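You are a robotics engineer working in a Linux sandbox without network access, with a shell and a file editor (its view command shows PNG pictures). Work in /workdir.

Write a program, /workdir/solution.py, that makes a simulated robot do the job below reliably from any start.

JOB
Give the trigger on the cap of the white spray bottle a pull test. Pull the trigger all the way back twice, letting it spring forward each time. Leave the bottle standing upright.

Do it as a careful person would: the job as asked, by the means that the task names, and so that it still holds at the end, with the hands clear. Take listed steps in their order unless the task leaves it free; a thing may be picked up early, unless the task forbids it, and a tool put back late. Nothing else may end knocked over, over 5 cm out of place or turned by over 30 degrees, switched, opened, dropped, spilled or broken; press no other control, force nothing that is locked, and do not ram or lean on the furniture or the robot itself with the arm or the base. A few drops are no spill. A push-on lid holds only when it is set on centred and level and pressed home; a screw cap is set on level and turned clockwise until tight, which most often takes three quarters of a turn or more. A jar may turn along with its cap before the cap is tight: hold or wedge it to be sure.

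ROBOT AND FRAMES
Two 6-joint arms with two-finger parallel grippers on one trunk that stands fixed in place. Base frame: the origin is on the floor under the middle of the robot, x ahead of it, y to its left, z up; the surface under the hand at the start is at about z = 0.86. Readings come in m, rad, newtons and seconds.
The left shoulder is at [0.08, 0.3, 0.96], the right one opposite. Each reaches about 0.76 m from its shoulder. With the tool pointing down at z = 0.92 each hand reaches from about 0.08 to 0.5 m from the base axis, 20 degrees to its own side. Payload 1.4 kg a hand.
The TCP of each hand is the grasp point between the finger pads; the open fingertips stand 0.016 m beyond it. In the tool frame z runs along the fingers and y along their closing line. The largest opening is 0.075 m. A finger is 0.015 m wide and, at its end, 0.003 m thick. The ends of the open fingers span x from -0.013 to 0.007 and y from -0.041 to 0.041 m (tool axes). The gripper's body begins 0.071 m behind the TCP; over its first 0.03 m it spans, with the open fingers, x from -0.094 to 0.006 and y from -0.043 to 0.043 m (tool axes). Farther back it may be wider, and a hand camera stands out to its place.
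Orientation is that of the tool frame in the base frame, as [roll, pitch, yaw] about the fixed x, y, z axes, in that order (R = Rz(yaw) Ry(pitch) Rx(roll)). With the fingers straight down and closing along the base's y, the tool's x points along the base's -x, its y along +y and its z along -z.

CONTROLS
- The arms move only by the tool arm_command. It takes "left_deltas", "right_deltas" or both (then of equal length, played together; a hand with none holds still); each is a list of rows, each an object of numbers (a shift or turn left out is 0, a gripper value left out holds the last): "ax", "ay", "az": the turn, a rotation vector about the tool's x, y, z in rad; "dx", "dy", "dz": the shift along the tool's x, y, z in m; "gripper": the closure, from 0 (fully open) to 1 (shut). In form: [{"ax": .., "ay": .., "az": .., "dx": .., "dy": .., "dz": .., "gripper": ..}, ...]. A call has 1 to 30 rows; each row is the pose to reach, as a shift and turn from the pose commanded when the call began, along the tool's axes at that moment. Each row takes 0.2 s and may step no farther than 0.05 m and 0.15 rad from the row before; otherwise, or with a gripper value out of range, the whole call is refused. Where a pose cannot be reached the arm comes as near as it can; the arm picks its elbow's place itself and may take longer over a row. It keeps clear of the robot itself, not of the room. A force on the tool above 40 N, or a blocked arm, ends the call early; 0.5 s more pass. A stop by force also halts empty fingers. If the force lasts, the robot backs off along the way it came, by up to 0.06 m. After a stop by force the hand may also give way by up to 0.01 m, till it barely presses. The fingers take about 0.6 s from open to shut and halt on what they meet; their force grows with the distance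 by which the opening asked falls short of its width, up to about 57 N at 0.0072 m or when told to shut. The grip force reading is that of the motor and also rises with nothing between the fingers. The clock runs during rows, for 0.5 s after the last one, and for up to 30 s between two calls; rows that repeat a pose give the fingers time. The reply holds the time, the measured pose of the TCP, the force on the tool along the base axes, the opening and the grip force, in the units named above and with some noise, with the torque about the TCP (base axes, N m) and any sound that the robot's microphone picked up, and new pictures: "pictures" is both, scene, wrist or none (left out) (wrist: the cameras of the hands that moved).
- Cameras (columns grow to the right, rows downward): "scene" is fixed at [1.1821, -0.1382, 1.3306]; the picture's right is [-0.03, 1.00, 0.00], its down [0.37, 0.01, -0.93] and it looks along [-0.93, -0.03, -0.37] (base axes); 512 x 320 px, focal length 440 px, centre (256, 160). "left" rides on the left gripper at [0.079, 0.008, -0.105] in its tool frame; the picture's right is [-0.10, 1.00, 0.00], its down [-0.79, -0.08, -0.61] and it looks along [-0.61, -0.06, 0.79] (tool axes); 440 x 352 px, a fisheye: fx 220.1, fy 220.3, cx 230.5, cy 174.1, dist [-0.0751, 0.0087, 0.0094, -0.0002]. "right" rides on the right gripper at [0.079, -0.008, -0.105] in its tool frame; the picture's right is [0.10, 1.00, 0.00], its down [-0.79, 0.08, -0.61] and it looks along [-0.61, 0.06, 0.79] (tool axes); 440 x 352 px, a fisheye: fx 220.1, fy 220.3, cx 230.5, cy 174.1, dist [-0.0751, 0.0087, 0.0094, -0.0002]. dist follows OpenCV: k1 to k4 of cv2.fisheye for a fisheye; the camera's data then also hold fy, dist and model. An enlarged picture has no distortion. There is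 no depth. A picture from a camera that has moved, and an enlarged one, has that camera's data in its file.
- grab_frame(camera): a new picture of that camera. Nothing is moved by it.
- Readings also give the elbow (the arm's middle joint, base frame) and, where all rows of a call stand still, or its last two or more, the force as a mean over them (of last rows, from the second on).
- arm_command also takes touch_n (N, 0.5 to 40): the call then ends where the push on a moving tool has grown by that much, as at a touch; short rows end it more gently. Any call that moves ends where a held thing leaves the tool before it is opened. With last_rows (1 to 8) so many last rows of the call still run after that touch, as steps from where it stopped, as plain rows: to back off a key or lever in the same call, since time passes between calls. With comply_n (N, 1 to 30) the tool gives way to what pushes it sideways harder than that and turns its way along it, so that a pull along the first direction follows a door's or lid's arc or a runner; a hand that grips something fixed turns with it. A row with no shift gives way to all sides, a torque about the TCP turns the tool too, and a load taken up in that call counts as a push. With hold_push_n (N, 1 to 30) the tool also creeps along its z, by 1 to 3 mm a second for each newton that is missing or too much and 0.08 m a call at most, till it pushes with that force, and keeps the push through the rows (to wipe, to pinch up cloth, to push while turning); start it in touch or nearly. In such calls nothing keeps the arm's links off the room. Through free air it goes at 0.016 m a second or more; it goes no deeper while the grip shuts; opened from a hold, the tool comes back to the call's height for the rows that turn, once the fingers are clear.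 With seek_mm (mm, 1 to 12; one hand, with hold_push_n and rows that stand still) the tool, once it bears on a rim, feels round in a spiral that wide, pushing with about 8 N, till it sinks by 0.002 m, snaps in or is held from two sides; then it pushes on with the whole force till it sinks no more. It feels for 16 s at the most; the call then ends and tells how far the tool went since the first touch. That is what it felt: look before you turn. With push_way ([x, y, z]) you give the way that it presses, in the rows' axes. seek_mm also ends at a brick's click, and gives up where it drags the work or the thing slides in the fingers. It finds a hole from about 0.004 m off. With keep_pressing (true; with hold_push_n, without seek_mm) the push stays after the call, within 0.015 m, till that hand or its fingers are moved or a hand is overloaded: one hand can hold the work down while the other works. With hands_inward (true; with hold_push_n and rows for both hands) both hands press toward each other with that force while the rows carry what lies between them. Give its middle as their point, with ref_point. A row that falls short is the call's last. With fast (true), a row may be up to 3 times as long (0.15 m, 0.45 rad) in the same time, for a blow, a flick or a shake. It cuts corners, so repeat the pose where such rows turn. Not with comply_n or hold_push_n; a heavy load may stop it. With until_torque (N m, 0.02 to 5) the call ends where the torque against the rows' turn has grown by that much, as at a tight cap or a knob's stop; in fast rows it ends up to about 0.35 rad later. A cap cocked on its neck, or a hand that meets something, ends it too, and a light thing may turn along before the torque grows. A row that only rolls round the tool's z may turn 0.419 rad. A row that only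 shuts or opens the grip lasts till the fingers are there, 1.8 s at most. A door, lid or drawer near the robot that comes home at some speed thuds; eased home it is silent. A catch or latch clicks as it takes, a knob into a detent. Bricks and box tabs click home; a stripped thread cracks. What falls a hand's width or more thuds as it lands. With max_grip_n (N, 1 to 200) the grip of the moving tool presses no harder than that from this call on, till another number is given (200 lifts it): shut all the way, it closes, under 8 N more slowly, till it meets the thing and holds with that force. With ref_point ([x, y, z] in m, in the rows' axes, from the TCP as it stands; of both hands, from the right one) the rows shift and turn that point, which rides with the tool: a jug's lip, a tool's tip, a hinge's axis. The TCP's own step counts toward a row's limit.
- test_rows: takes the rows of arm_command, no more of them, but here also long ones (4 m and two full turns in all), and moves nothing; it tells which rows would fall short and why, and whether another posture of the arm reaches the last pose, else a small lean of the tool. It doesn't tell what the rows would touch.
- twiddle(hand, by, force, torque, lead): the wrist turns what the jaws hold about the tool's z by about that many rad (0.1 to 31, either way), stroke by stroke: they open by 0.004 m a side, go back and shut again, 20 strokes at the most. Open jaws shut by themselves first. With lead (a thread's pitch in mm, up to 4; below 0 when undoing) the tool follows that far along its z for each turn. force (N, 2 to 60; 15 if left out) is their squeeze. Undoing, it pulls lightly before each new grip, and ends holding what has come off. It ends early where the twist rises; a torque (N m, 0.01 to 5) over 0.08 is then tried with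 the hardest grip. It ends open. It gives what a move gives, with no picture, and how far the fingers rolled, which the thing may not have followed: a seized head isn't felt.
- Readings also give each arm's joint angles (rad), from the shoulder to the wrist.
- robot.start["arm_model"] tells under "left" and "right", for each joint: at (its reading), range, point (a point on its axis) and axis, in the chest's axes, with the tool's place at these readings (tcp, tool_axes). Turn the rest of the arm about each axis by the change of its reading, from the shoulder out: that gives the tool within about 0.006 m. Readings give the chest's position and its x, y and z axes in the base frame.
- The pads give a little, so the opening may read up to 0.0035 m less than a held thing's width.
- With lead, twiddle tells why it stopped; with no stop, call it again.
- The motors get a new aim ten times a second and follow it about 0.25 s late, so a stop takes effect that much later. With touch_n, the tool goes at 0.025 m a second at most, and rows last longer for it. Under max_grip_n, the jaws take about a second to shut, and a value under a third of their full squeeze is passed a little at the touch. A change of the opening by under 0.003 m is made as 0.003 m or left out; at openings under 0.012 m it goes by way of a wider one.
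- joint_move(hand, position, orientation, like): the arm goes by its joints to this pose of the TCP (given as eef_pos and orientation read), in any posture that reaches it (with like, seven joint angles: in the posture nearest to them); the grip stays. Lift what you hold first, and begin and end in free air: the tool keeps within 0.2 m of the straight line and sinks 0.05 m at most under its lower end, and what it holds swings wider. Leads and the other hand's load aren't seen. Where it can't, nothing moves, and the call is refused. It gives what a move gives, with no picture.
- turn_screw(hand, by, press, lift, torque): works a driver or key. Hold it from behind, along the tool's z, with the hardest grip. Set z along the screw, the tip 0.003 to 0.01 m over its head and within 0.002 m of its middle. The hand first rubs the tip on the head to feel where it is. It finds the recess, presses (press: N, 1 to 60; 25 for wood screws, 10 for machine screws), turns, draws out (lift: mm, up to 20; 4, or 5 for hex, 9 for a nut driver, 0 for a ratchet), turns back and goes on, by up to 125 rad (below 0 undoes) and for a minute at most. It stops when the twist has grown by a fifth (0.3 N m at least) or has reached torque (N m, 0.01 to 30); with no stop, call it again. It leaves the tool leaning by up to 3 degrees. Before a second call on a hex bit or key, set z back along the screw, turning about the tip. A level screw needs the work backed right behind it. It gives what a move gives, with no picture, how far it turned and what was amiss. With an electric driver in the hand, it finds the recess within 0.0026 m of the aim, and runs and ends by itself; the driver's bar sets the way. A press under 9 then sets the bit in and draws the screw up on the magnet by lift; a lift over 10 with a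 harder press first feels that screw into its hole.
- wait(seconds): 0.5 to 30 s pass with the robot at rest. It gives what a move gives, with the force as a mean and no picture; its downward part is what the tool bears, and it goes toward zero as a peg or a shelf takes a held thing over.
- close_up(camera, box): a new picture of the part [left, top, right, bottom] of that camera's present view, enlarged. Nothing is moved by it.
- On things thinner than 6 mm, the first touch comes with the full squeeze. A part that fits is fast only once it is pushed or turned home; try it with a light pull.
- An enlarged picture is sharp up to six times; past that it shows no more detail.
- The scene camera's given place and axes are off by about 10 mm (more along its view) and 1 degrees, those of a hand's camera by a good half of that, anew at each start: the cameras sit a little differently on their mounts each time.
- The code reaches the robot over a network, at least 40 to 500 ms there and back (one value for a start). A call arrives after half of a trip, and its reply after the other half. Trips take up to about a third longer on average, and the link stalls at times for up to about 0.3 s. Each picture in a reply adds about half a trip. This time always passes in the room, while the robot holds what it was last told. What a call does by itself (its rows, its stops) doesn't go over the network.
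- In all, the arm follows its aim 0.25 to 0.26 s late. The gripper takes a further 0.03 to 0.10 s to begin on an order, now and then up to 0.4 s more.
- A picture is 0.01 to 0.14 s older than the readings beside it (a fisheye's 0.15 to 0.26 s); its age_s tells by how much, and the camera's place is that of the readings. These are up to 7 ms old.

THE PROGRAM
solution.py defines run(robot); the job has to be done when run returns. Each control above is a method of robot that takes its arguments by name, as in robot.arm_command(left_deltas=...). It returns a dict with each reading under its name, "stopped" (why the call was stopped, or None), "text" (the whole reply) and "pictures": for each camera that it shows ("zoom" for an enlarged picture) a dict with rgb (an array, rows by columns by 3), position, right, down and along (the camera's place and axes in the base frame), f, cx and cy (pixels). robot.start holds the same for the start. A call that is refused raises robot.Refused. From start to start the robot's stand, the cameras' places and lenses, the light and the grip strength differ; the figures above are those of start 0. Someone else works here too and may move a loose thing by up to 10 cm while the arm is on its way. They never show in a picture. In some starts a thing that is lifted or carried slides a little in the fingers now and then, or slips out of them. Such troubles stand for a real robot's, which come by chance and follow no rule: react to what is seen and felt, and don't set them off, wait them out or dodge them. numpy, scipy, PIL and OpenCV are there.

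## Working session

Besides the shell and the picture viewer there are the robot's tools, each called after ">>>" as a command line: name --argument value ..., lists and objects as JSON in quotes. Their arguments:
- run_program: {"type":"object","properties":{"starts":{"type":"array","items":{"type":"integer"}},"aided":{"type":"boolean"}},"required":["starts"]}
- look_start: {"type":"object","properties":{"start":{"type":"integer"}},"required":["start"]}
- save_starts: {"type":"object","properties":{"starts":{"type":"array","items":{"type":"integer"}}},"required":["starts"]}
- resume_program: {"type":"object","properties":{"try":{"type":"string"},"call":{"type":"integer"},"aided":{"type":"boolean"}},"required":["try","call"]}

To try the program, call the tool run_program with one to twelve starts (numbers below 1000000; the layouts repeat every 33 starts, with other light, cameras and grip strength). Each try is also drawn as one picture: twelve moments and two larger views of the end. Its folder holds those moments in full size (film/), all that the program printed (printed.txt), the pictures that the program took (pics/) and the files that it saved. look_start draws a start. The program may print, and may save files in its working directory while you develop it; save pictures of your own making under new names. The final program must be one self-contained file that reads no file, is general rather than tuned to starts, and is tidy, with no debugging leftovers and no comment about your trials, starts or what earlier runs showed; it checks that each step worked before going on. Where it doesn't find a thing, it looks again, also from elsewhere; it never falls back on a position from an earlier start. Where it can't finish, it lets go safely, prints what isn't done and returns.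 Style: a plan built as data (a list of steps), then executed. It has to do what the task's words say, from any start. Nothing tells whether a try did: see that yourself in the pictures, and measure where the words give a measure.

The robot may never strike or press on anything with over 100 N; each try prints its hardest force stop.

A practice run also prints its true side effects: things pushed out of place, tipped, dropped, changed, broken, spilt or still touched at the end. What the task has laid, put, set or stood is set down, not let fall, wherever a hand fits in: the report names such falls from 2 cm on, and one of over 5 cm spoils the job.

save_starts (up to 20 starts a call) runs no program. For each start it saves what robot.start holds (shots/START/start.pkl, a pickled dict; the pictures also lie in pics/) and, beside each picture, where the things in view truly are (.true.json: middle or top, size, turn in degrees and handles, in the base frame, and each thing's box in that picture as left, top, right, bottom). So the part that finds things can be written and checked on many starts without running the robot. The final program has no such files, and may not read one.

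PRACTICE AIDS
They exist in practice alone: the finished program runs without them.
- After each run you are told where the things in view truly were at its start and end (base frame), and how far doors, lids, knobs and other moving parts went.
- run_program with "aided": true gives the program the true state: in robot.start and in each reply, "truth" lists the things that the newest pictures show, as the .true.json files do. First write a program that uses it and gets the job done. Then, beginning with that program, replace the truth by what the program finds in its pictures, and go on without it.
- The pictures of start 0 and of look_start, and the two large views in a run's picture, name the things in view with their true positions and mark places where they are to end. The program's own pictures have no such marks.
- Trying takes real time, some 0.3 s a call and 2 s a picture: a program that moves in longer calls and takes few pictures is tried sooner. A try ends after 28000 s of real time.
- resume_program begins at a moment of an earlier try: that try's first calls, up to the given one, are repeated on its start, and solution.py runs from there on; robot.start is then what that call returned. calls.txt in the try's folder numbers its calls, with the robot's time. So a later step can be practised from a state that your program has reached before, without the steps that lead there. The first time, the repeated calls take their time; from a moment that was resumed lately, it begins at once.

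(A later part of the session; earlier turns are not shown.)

```bash
cd /workdir && cat main.py
```

```text
"""Pull test of a spray bottle's trigger.

One hand, held level, puts one finger behind the bottle's neck and the other in
front of the trigger, and squeezes as a person would. The bottle stays on the
bench. The hand's camera guides the approach and checks that the trigger has
sprung forward; the jaws feel its rear stop.
"""
from dataclasses import dataclass
from typing import Callable, NamedTuple

import cv2
import numpy as np
from scipy.optimize import least_squares
from scipy.spatial.transform import Rotation

MM = 0.001

# The spray head in mm: origin on the neck's axis at the collar's lower rim,
# y toward the nozzle, z up. Profiles are (y, z).
COLLAR_RADIUS, COLLAR_HEIGHT = 16.4, 18.4
STEM_RADIUS, STEM_TOP = 10.9, 30.4
NECK_RADIUS = 14.0
NOZZLE = (7.4, [(43.8, 44.5), (57.8, 44.5), (57.8, 59.1), (43.8, 59.1)])
SHROUD = (12.1, [(43.8, 40.8), (43.8, 64), (-25, 62), (-14, 30.4), (14, 31.4)])
TRIGGER_ROOT = (5.3, [(31.6, 37.6), (40.1, 40.4), (47.4, 12.3), (39.9, 15.9), (40.4, 12.9)])
TRIGGER_BLADE = (5.3, [(38.8, -7.8), (44.4, -7.0), (47.4, 12.3), (39.9, 15.9)])
TRIGGER_PIVOT = np.array([0, 35, 40]) * MM
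COLLAR_ABOVE_FOOT = 0.208
BENCH_HEIGHT = 0.86
TEAL = 0.10  # least tealness of the collar, trigger and nozzle

# The gripper. Held level, it points along the base's x with its camera underneath.
OPENING = 0.075
FINGERTIPS = np.array([[6, -39.3, 16], [6, 39.3, 16]]) * MM
LEVEL = np.array([[0, 0, 1], [0, 1, 0], [-1, 0, 0]], float)

# The grip. The fingers are wedges, so the hand comes in askew: the trigger then lies
# deep on the tall part of one finger while the other stays under the shroud's tail.
GRIP_SKEW = np.radians(13)
GRIP_POINT = np.array([-3, 14.5, -11.5]) * MM  # from the head's origin: ahead, nozzleward, up
FAR, NEAR = 0.12, 0.055  # stand-offs for moving sideways and for lining up
SLIDE_IN = (0.040, 0.029, 0.019, 0.009, 0.0)
SLIDE_OUT = (0.012, 0.025, 0.040, NEAR)
SQUEEZES = (25, 34, 43)  # N, raised until the trigger gives no more
PULLED_WIDTH = (0.038, 0.057)  # narrower is the bare neck, wider a trigger hardly moved

# Poses short of the bench's edge, for the left hand: x, y, z, heading, pitch.
READY = (0.36, 0.30, 1.06, 0.0, 0.3)
LOOKOUTS = (
    (0.35, 0.05, 1.06, 0.0, 0.0),
    (0.34, -0.02, 1.04, -0.3, 0.0),
    (0.35, 0.16, 1.06, -0.3, 0.0),
    (0.36, 0.26, 1.06, 0.2, 0.0),
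)
MAX_SETBACKS = 6


class Setback(Exception):
    """A step did not have its effect."""


# ---------------------------------------------------------------- geometry

def turn(vector):
    return Rotation.from_rotvec(vector).as_matrix()


def angle_between(axes, other):
    return np.degrees(Rotation.from_matrix(axes.T @ other).magnitude())


def project(camera, points):
    """Pixels of base-frame points."""
    offsets = np.atleast_2d(points) - camera["position"]
    x, y, z = (offsets @ camera[axis] for axis in ("right", "down", "along"))
    if camera.get("model") == "fisheye":
        radius = np.hypot(x, y) + 1e-12
        angle = np.arctan2(radius, z)
        scale = angle * np.polyval([*camera["dist"][::-1], 1], angle ** 2) / radius
    else:
        scale = 1 / np.maximum(z, 1e-3)
    return np.c_[camera["cx"] + camera["f"] * scale * x,
                 camera["cy"] + camera.get("fy", camera["f"]) * scale * y]


def sight_line(camera, pixel):
    """Unit vector in the base frame toward a pixel."""
    x = (pixel[0] - camera["cx"]) / camera["f"]
    y = (pixel[1] - camera["cy"]) / camera.get("fy", camera["f"])
    if camera.get("model") == "fisheye":
        x, y = cv2.fisheye.undistortPoints(np.array([[[x, y]]], float), np.eye(3),
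                                           np.asarray(camera["dist"], float))[0, 0]
    line = camera["along"] + x * camera["right"] + y * camera["down"]
    return line / np.linalg.norm(line)


def drum(radius, bottom, top):
    angles = np.linspace(0, 2 * np.pi, 24, endpoint=False)
    return np.array([[radius * np.cos(a), radius * np.sin(a), z]
                     for z in (bottom, top) for a in angles]) * MM


def slab(half_width, profile):
    return np.array([[x, y, z] for x in (-half_width, half_width) for y, z in profile]) * MM


# Convex parts as (name, teal, corners), from back to front as seen from below.
PARTS = [
    ("nozzle", True, slab(*NOZZLE)),
    ("shroud", False, slab(*SHROUD)),
    ("trigger", True, slab(*TRIGGER_ROOT)),
    ("trigger", True, slab(*TRIGGER_BLADE)),
    ("stem", True, drum(STEM_RADIUS, COLLAR_HEIGHT - 2, STEM_TOP)),
    ("collar", True, drum(COLLAR_RADIUS, 0, COLLAR_HEIGHT)),
    ("neck", False, drum(NECK_RADIUS, -28, 0)),
]
HEAD_SWEEP = drum(58, 0, 58)


@dataclass
class Head:
    """The spray head as seen: x, y, z, lean about x and y, yaw, and the trigger's angle."""
    state: np.ndarray
    match: float = 0.0

    @property
    def position(self):
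        return self.state[:3]

    @property
    def axes(self):
        return turn([*self.state[3:5], 0]) @ turn([0, 0, self.state[5]])

    @property
    def lean(self):
        return np.degrees(np.linalg.norm(self.state[3:5]))

    @property
    def trigger(self):
        return np.degrees(self.state[6])

    def parts(self):
        axes, swing = self.axes, turn([-self.state[6], 0, 0])
        for name, teal, corners in PARTS:
            if name == "trigger":
                corners = (corners - TRIGGER_PIVOT) @ swing.T + TRIGGER_PIVOT
            yield name, teal, corners @ axes.T + self.position

    def middle(self):
        return self.position + self.axes @ (np.array([0, 20, 20]) * MM)

    def grip_pose(self, stand_off=0.0):
        """TCP pose round neck and trigger, coming from the robot's side, drawn back by stand_off."""
        nozzle_side = 1 if self.axes[0, 0] > 0 else -1
        heading = (0 if nozzle_side > 0 else np.pi) - nozzle_side * GRIP_SKEW
        frame = self.axes @ turn([0, 0, heading])
        point = GRIP_POINT * [1, nozzle_side, 1] - [stand_off, 0, 0]
        return self.position + frame @ point, frame @ LEVEL


# ------------------------------------------------------------------ vision

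def tealness(rgb):
    """How teal each pixel is, after taking out the picture's colour cast."""
    smooth = cv2.GaussianBlur(rgb.astype(np.float32), (0, 0), 0.8)
    grey = np.median(smooth[smooth.mean(2) >= 0.5 * smooth.mean()], axis=0) + 1e-3
    red, green, blue = np.moveaxis(smooth * (grey.mean() / grey), 2, 0)
    cyan = np.minimum(green, blue)
    return (cyan - red) / (cyan + red + 10)


def outline(field):
    """Sub-pixel points where a field changes its sign."""
    points = []
    for values, order in ((field, 1), (field.T, -1)):
        here, beside = values[:, :-1], values[:, 1:]
        row, column = np.nonzero(here * beside < 0)
        share = here[row, column] / (here[row, column] - beside[row, column])
        points.append(np.c_[column + share, row][:, ::order])
    return np.vstack(points) + 0.5


def edge_distance(camera, head, pixels, without=None):
    """Signed distance in mm from pixels to the outline of the head's teal parts."""
    distance = np.full(len(pixels), 1e4)
    for name, teal, corners in head.parts():
        if name == without:
            continue
        points = project(camera, corners)
        hull = points[cv2.convexHull(points.astype(np.float32), returnPoints=False)[:, 0]]
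        normals = (np.roll(hull, -1, axis=0) - hull)[:, ::-1] * [1, -1]
        normals /= np.linalg.norm(normals, axis=1)[:, None] + 1e-9
        outside = (pixels @ normals.T - (hull * normals).sum(1)).max(1)
        distance = np.minimum(distance, outside) if teal else np.maximum(distance, -outside)
    return distance * np.linalg.norm(head.position - camera["position"]) / camera["f"] / MM


def overlap(camera, teal, head, margin=6):
    """Agreement (0 to 1) of the head's teal parts with the teal seen within margin mm of them."""
    size = np.array(teal.shape[::-1])
    window = project(camera, HEAD_SWEEP + head.position)
    pixels = np.stack(np.meshgrid(*np.linspace(window.min(0), window.max(0), 64).T), -1).reshape(-1, 2)
    column, row = np.clip(pixels, 0, size - 1).astype(int).T
    in_view = np.all((pixels >= 0) & (pixels < size), axis=1)
    distance = edge_distance(camera, head, pixels)
    seen = in_view & (teal[row, column] > TEAL) & (distance < margin)
    # A finger may hide the nozzle, so it is not missed.
    due = edge_distance(camera, head, pixels, without="nozzle") < 0
    return np.sum(seen & (distance < 0)) / max(np.sum(seen | due), 1)


def fit_head(camera, teal, guess, trigger_free=False):
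    """Lay the head's outline on the teal edges of a picture, beginning at a guess."""
    edges = outline(teal - TEAL)
    state = guess.state.copy()
    spread = np.radians([4, 4, 30 if trigger_free else 0.05])
    for reach, softness in ((15, 4), (8, 1), (3, 0.3)):
        near = edges[edge_distance(camera, Head(state), edges) < reach]
        if len(near) < 30:
            return Head(state)
        near = near[np.linspace(0, len(near) - 1, min(len(near), 300)).astype(int)]

        def misfit(trial):
            miss = edge_distance(camera, Head(trial), near) / softness
            robust = np.sign(miss) * np.sqrt(np.log1p(miss ** 2))
            return np.r_[0.5 * robust, trial[[3, 4, 6]] / spread]

        state = least_squares(misfit, state, x_scale=[MM] * 3 + [0.02] * 4,
                              ftol=1e-4, max_nfev=20).x
    return Head(state, overlap(camera, teal, Head(state)))


def search_head(camera, teal):
    """Try each teal blob as the collar, in all headings; return the best fit."""
    _, _, stats, centres = cv2.connectedComponentsWithStats((teal > 1.5 * TEAL).astype(np.uint8))
    candidates = []
    for area, centre in zip(stats[1:, cv2.CC_STAT_AREA], centres[1:]):
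        distance = camera["f"] * 27 * MM / np.sqrt(area)  # collar and stem cover about (27 mm)^2
        place = camera["position"] + distance * sight_line(camera, centre) - [0, 0, 10 * MM]
        if 0.09 < distance < 0.8 and abs(place[2] - BENCH_HEIGHT - COLLAR_ABOVE_FOOT) < 0.08:
            candidates += [Head(np.r_[place, 0, 0, yaw, 0]) for yaw in np.radians(range(0, 360, 20))]

    def merit(head):
        return overlap(camera, teal, head, margin=45)

    fits = [fit_head(camera, teal, head) for head in sorted(candidates, key=merit)[-6:]]
    return max(fits, key=merit, default=None)


def find_fingertip(camera, dark, expected):
    """Apex of the dark wedge that rises into a window round the expected pixel."""
    half = int(0.16 * camera["f"])
    left, top = np.maximum(expected.astype(int) - half, 0)
    window = dark[top:top + 5 * half // 2, left:left + 2 * half]
    field = window - np.mean(np.percentile(window, [40, 92]))
    _, labels, stats, _ = cv2.connectedComponentsWithStats((field > 0).astype(np.uint8))
    rooted = set(labels[-1]) - {0}
    if not rooted:
        return None
    finger = max(rooted, key=lambda label: stats[label, cv2.CC_STAT_AREA])
    points = outline(np.where((labels != finger) & (field > 0), -1, field)) + [left, top]
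    apex = points[:, 1].min()
    return np.array([points[points[:, 1] < apex + 1.5, 0].mean(), apex])


def mount_offset(camera, position, axes):
    """How far the hand's camera sits from its given place (tool axes), by the open fingertips."""
    grey = cv2.GaussianBlur(camera["rgb"].astype(np.float32).mean(2), (0, 0), 0.7)
    dark = np.where(tealness(camera["rgb"]) > TEAL, -np.median(grey), -grey)
    tips = FINGERTIPS @ axes.T + position
    found = [find_fingertip(camera, dark, pixel) for pixel in project(camera, tips)]
    if any(pixel is None for pixel in found):
        return None
    fit = least_squares(lambda offset: (project(camera, tips - axes @ offset) - found).ravel(),
                        np.zeros(3), x_scale=MM)
    plausible = np.abs(fit.fun).max() < 2 and np.linalg.norm(fit.x) < 0.03
    return fit.x if plausible else None


# -------------------------------------------------------------------- hand

class Hand:
    """One arm with its gripper and camera."""

    def __init__(self, robot, name):
        self.robot, self.name, self.reading = robot, name, robot.start
        self.side = 1 if name == "left" else -1
        self.raised = False
        self.mount_offsets = []
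        self.calibrate(robot.start["pictures"][name])

    @property
    def position(self):
        return np.array(self.reading[f"{self.name}_eef_pos"], float)

    @property
    def axes(self):
        return Rotation.from_euler("xyz", self.reading[f"{self.name}_orientation"]).as_matrix()

    @property
    def width(self):
        return self.reading[f"{self.name}_grip_width"]

    @property
    def grip_force(self):
        return self.reading[f"{self.name}_gripper_force"]

    def rows_to(self, position, axes, step):
        shift = self.axes.T @ (position - self.position)
        rotation = Rotation.from_matrix(self.axes.T @ axes).as_rotvec()
        count = int(np.ceil(max(np.linalg.norm(shift) / step, np.linalg.norm(rotation) / 0.12, 1)))
        return [dict(zip(("dx", "dy", "dz", "ax", "ay", "az"),
                         map(float, np.r_[shift, rotation] * share)))
                for share in np.arange(1, count + 1) / count]

    def command(self, rows, **options):
        self.reading = self.robot.arm_command(**{f"{self.name}_deltas": rows}, **options)

    def move(self, position, axes, step=0.03, **options):
        """Go to a pose in a straight line and settle there."""
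        rows = self.rows_to(position, axes, step)
        self.command(rows + rows[-1:], **options)
        if self.reading["stopped"]:
            raise Setback(f"the {self.name} arm was stopped ({self.reading['stopped']})")

    def reaches(self, position, axes):
        rows = self.rows_to(position, axes, 0.03)[-1:]
        return "fall short" not in self.robot.test_rows(**{f"{self.name}_deltas": rows})["text"]

    def back_away(self, distance):
        self.move(self.position - distance * self.axes[:, 2], self.axes, step=0.015)

    def go_to_station(self, station):
        """Go to one of the poses short of the bench, leaving the work area backward first."""
        x, y, z, heading, pitch = station
        if not self.raised:
            self.move(self.position + [-0.02, 0, 0.08], self.axes)
            self.raised = True
            if station != READY:
                self.go_to_station(READY)
        elif self.position[0] > x + 0.03:
            self.back_away(min(self.position[0] - x, 0.2))
        self.move(np.array([x, self.side * y, z]),
                  turn([0, 0, self.side * heading]) @ turn([0, pitch, 0]) @ LEVEL)

    def squeeze(self, force):
        self.command([{"gripper": 1.0}] * 3, max_grip_n=force)

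    def open(self):
        for _ in range(3):
            self.command([{"gripper": 0.0}] * 2)
            if self.width > OPENING - 2 * MM:
                return
        raise Setback("the jaws do not open")

    def calibrate(self, picture):
        offset = mount_offset(picture, self.position, self.axes)
        if offset is not None and self.width > OPENING - MM:
            self.mount_offsets.append(offset)

    def corrected(self, picture):
        """The picture with its camera where the fingertips show it to be."""
        offset = np.median(self.mount_offsets or [np.zeros(3)], axis=0)
        return {**picture, "position": picture["position"] + self.axes @ offset}

    def look(self, guess=None):
        """The spray head as this hand's camera sees it now, or None."""
        picture = self.robot.grab_frame(camera=self.name)["pictures"][self.name]
        self.calibrate(picture)
        view = self.corrected(picture)
        teal = tealness(view["rgb"])
        if guess is not None:
            rough = fit_head(view, teal, guess)
            head = self.look_closely(view, rough) if rough.match > 0.7 else None
            if head is not None:
                return head
        rough = search_head(view, teal)
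        return self.look_closely(view, rough) if rough is not None and rough.match > 0.4 else None

    def look_closely(self, view, rough):
        """Confirm and refine a rough fit in an enlarged picture."""
        centre = project(view, rough.middle())[0]
        half = 0.065 * view["f"] / np.linalg.norm(rough.middle() - view["position"])
        corners = np.clip([centre - half, centre + half], 0, view["rgb"].shape[1::-1])
        reply = self.robot.close_up(camera=self.name, box=[int(v) for v in corners.ravel()])
        zoom = self.corrected(reply["pictures"]["zoom"])
        head = fit_head(zoom, tealness(zoom["rgb"]), rough, trigger_free=True)
        return head if head.match > 0.75 else None


# ------------------------------------------------------------------- steps

class Job:
    """What the steps share: the working hand, the idle one and the head as last seen."""

    def __init__(self, robot):
        self.hand, self.idle_hand = Hand(robot, "left"), Hand(robot, "right")
        self.head = None

    def change_hands(self):
        self.hand.go_to_station(READY)
        self.hand, self.idle_hand = self.idle_hand, self.hand
        self.head = None

    def look(self):
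        self.head = self.hand.look(self.head)
        return self.head is not None

    def search(self):
        """Look from where the hand is, then from each lookout."""
        if self.hand.raised and self.look():
            return True
        for lookout in LOOKOUTS:
            self.hand.go_to_station(lookout)
            if self.look():
                return True
        return False


def find_bottle(job):
    if not job.search():
        job.change_hands()
        if not job.search():
            raise Setback("no upright spray bottle is in sight")


def choose_hand(job):
    """Hand over to the other arm where the grip is at the limit of this one's reach."""
    position, axes = job.head.grip_pose(-0.025)
    wrist = position - 0.17 * axes[:, 2]
    if wrist[1] * job.hand.side < 0 and not job.hand.reaches(position, axes):
        job.change_hands()
        find_bottle(job)


def line_up(job):
    """Bring the open jaws in front of neck and trigger, looking again after every move."""
    for _ in range(10):
        choose_hand(job)
        hand, head = job.hand, job.head
        position, axes = head.grip_pose(NEAR)
        miss = axes.T @ (hand.position - position)
        aside, askew = np.linalg.norm(miss[:2]), angle_between(axes, hand.axes)
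        ahead = (head.position - hand.position) @ hand.axes[:, 2]
        if aside < 6 * MM and abs(miss[2]) < 10 * MM and askew < 4 and hand.mount_offsets:
            return
        if aside < 25 * MM and miss[2] < 20 * MM and askew < 15:
            hand.move(position, axes, step=0.015)
        elif ahead < FAR - 25 * MM:
            hand.back_away(FAR - ahead)
        else:
            hand.move(*head.grip_pose(FAR))
        find_bottle(job)
    raise Setback("the jaws do not come into line with the trigger")


def straddle(job):
    """Slide the fingers past neck and trigger in short moves, watching that the bottle stays put."""
    hand, head = job.hand, job.head
    for stand_off in SLIDE_IN:
        position, axes = head.grip_pose(stand_off)
        for _ in range(3):
            hand.move(position, hand.axes, step=0.006, pictures="wrist")
            if np.all(np.abs(axes.T @ (hand.position - position)) < 3 * MM):
                break
        else:
            raise Setback("the hand strays from its line")
        view = hand.corrected(hand.reading["pictures"][hand.name])
        if overlap(view, tealness(view["rgb"]), head) < 0.3:
            raise Setback("the bottle is no longer in front of the jaws")


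def pull_trigger(job):
    """Squeeze until more force moves the trigger no farther."""
    hand, before = job.hand, OPENING
    narrowest, widest = PULLED_WIDTH
    for force in SQUEEZES:
        hand.squeeze(force)
        if hand.width < narrowest:
            raise Setback("the trigger is not between the jaws")
        if hand.width < widest and before - hand.width < 1.5 * MM:
            print(f"trigger at its rear stop: jaws {hand.width / MM:.1f} mm, {hand.grip_force:.0f} N")
            return
        before = hand.width
    raise Setback("the trigger does not come to its rear stop")


def release_trigger(job):
    job.hand.open()


def slide_out(job):
    hand = job.hand
    for stand_off in SLIDE_OUT:
        hand.move(job.head.grip_pose(stand_off)[0], hand.axes, step=0.008)


def check_trigger_forward(job):
    find_bottle(job)
    if job.head.trigger > 6:
        raise Setback(f"the trigger stays {job.head.trigger:.0f} degrees back")
    print(f"trigger forward again: {job.head.trigger:.1f} degrees")


def check_upright(job):
    job.hand.go_to_station(LOOKOUTS[0])
    find_bottle(job)
    if job.head.lean > 12:
        raise Setback(f"the bottle leans by {job.head.lean:.0f} degrees")


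def clear_hand(job):
    job.hand.go_to_station(READY)


def let_go(job):
    """After a setback: open the jaws and draw them back from whatever they are near."""
    hand = job.hand
    hand.open()
    if hand.raised and hand.position[0] > READY[0] + 0.03:
        hand.back_away(min(hand.position[0] - READY[0], 0.08))


# -------------------------------------------------------------------- plan

class Step(NamedTuple):
    name: str
    action: Callable[[Job], None]
    rewind: int = 0  # how many steps to go back after a setback; below 0 goes on


def stroke(which):
    return [
        Step(f"find the bottle for the {which} pull", find_bottle),
        Step(f"line up for the {which} pull", line_up, rewind=1),
        Step(f"straddle neck and trigger for the {which} pull", straddle, rewind=2),
        Step(f"pull the trigger back a {which} time", pull_trigger, rewind=3),
        Step(f"release the {which} pull", release_trigger),
        Step(f"slide the fingers out after the {which} pull", slide_out, rewind=-1),
        Step(f"check that the trigger sprang forward after the {which} pull", check_trigger_forward),
    ]


PLAN = [
    *stroke("first"),
    *stroke("second"),
    Step("check that the bottle stands upright", check_upright),
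    Step("move the hand clear", clear_hand),
]


def attempt(robot, name, action, job):
    """Do one action and tell whether it worked."""
    try:
        action(job)
    except (Setback, robot.Refused) as trouble:
        print(f"could not {name}: {trouble}")
        return False
    return True


def run(robot):
    job = Job(robot)
    index = setbacks = 0
    while index < len(PLAN):
        step = PLAN[index]
        if attempt(robot, step.name, step.action, job):
            index += 1
            continue
        attempt(robot, "let go", let_go, job)
        index -= step.rewind
        setbacks += 1
        if setbacks > MAX_SETBACKS:
            attempt(robot, "move the hand clear", clear_hand, job)
            print("not done: " + "; ".join(step.name for step in PLAN[index:]))
            return
    print("done: the trigger was pulled twice and the bottle stands upright")
```

```bash
cd /workdir && cat spy.py devtail.py report.py && ls runs | tail -20 && python report.py '009*'
```

```text
import pickle
class Spy:
    def __init__(s,r): s.r=r; s.log=[('start',{},r.start)]; s.start=r.start; s.Refused=r.Refused
    def __getattr__(s,n):
        def f(**k):
            x=getattr(s.r,n)(**k); s.log.append((n,k,x)); return x
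        return f
import pickle, contextlib, io
_run=run; _look=Hand.look; _overlap=overlap; NOTES=[]
def _l(self,guess=None):
    h=_look(self,guess); NOTES.append(('look',len(self.robot.log)-1,self.name,None if h is None else (h.state,h.match),self.position,self.axes,list(self.mount_offsets))); return h
Hand.look=_l
_attempt=attempt
def attempt(robot,name,action,job):
    ok=_attempt(robot,name,action,job)
    NOTES.append(('step',len(robot.log)-1,name,ok,job.hand.name,None if job.head is None else job.head.state,job.hand.position,job.hand.axes,list(job.hand.mount_offsets))); return ok
def run(robot):
    robot=Spy(robot); out=io.StringIO()
    try:
        with contextlib.redirect_stdout(out): _run(robot)
    finally:
        open('out.txt','w').write(out.getvalue()); pickle.dump((robot.log,NOTES),open('log.pkl','wb'))
import sys,glob,pickle,numpy as np,main as M
from lib import pose
def report(d,verbose):
    log,notes=pickle.load(open(d+'/log.pkl','rb')); out=open(d+'/out.txt').read().split('\n')
    looks=[n for n in notes if n[0]=='look']; steps=[n for n in notes if n[0]=='step']
    L=[n for n in looks if n[3]]
    s='%s %s looks %d/%d minmatch %.2f'%(d[5:],steps[-1][4][0],len(L),len(looks),min([n[3][1] for n in L]+[1]))
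    offs=np.array(steps[-1][8])*1000; dev=np.linalg.norm(offs-np.median(offs,0),axis=1)
    s+=' cal %d/%d dev %.1f'%(len(offs),len(looks)+1,dev.max())
    ov=[];prev=0
    for n in steps:
        if n[2].startswith('straddle') and n[5] is not None:
            h=M.Head(n[5]); p,R=h.grip_pose(); s+=' err%s'%(R.T@(n[6]-p)*1000).round(1)
            for name,k,x in log[prev+1:n[1]+1]:
                c=dict(x['pictures'][n[4]]); c['position']=c['position']+pose(x,n[4])[1]@np.median(n[8],0); ov.append(M.overlap(c,M.tealness(c['rgb']),h))
        prev=n[1]
    s+=' ov %.2f n%d'%(min(ov+[1]),len(ov))
    s+=' w'+str([round(x[steps[-1][4]+'_grip_width']*1000,1) for n,k,x in log if 'max_grip_n' in k]).replace(' ','')+' clicks %d'%sum(x['text'].count('click') for n,k,x in log)
    s+=' trig '+','.join(l.split(': ')[1].split()[0] for l in out if 'forward again' in l)+' '+' / '.join(l[:110] for l in out if l and not l.startswith('trigger'))[:400].replace(': the trigger was pulled twice and the bottle stands upright','')
    print(s)
    if verbose:
        for n in notes:
            if n[0]=='look': print('  look',n[1],n[2],n[4].round(3),None if n[3] is None else ((n[3][0][:3]*1000).round(1),np.degrees(n[3][0][3:]).round(1).tolist(),round(float(n[3][1]),2)))
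            elif not n[3]: print('  FAIL',n[1],n[2])
for pat in sys.argv[1:]:
    if pat!='-v':
        for d in sorted(glob.glob('runs/'+pat)): report(d,'-v' in sys.argv)
004_start0
004_start1
004_start14
004_start17
004_start18
004_start2
004_start23
004_start24
004_start32
004_start4
004_start6
004_start8
005_start28
006_start28
007_start15
008_start12
009_start19
009_start24
009_start3
009_start7
009_start19 l looks 7/7 minmatch 0.91 cal 8/8 dev 1.5 err[-1.4 -0.3  0.8] err[-0.6  0.7  0.3] ov 0.69 n13 w[52.2,52.2,52.6,52.6] clicks 2 trig 0.2,0.2 done
009_start24 l looks 7/7 minmatch 0.88 cal 8/8 dev 1.1 err[0.1 0.4 0.6] err[0.4 0.2 0.1] ov 0.70 n13 w[51.5,51.1,51.5,51.1] clicks 2 trig 0.6,0.8 done
009_start3 l looks 7/7 minmatch 0.89 cal 8/8 dev 15.5 err[0.1 1.3 0.3] err[0.4 0.3 0. ] ov 0.41 n13 w[52.8,52.6,52.8,52.6] clicks 2 trig -0.2,-0.2 done
009_start7 l looks 7/7 minmatch 0.93 cal 8/8 dev 1.3 err[ 0.1 -0.2 -0. ] err[-0.2  0.1  0.4] ov 0.62 n12 w[52.4,52.1,52.9,52.6] clicks 2 trig -0.2,-0.2 done
```

```bash
cd /workdir && ls runs/009_start3 runs/009_start3/film | head -40; cat runs/009_start3/calls.txt | cut -c1-200 | head -70; python report.py 009_start3 -v
```

```text
runs/009_start3:
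calls.txt
film
film.png
log.pkl
out.txt
pics
printed.txt
solution.py

runs/009_start3/film:
00_0s.png
01_7s.png
02_12s.png
03_18s.png
04_24s.png
05_30s.png
06_36s.png
07_42s.png
08_48s.png
09_53s.png
10_60s.png
11_65s.png
1 1.4 s arm_command
2 4.5 s arm_command
3 7.1 s arm_command
4 7.2 s grab_frame
5 9.0 s close_up
6 9.4 s test_rows
7 11.4 s arm_command
8 11.6 s grab_frame
9 12.0 s close_up
10 12.4 s test_rows
11 14.2 s arm_command
12 14.3 s grab_frame
13 14.7 s close_up
14 15.0 s test_rows
15 16.4 s arm_command
16 17.8 s arm_command
17 19.1 s arm_command
18 20.4 s arm_command
19 21.7 s arm_command
20 24.0 s arm_command
21 25.2 s arm_command
22 27.3 s arm_command
23 28.5 s arm_command
24 30.1 s arm_command
25 31.6 s arm_command
26 32.8 s arm_command
27 32.9 s grab_frame
28 33.4 s close_up
29 33.8 s grab_frame
30 34.1 s close_up
31 34.5 s test_rows
32 35.9 s arm_command
33 37.4 s arm_command
34 38.5 s arm_command
35 39.8 s arm_command
36 40.9 s arm_command
37 42.2 s arm_command
38 43.5 s arm_command
39 44.8 s arm_command
40 47.5 s arm_command
41 48.8 s arm_command
42 50.0 s arm_command
43 51.3 s arm_command
44 52.7 s arm_command
45 54.1 s arm_command
46 55.3 s arm_command
47 55.5 s grab_frame
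48 55.9 s close_up
49 59.6 s arm_command
50 61.0 s arm_command
51 61.1 s grab_frame
52 61.6 s close_up
53 64.6 s arm_command
009_start3 l looks 7/7 minmatch 0.89 cal 8/8 dev 15.5 err[0.1 1.3 0.3] err[0.4 0.3 0. ] ov 0.41 n13 w[52.8,52.6,52.8,52.6] clicks 2 trig -0.2,-0.2 done
  look 5 left [0.349 0.052 1.058] (array([ 588.9, -108.9, 1081.4]), [-3.8, -0.3, 358.0, 0.1], 0.89)
  look 9 left [ 0.473 -0.064  1.072] (array([ 591.1, -103. , 1077.2]), [-3.3, 0.2, 358.4, 0.2], 0.95)
  look 13 left [ 0.539 -0.075  1.066] (array([ 591.2, -100.6, 1077.9]), [-3.9, -0.9, 358.6, 0.1], 0.94)
  look 28 left [ 0.539 -0.073  1.064] (array([ 589.6, -103. , 1079. ]), [-3.9, -0.9, 358.9, -0.2], 0.93)
  look 30 left [ 0.539 -0.073  1.064] (array([ 589.6, -103.1, 1078.9]), [-4.0, -0.7, 359.2, -0.2], 0.94)
  look 48 left [ 0.537 -0.077  1.065] (array([ 590.3, -104.1, 1078.7]), [-4.1, -0.7, 359.0, -0.2], 0.95)
  look 52 left [0.348 0.048 1.062] (array([ 593.2, -109.1, 1081.5]), [-4.3, -1.0, 358.7, -0.3], 0.89)
```

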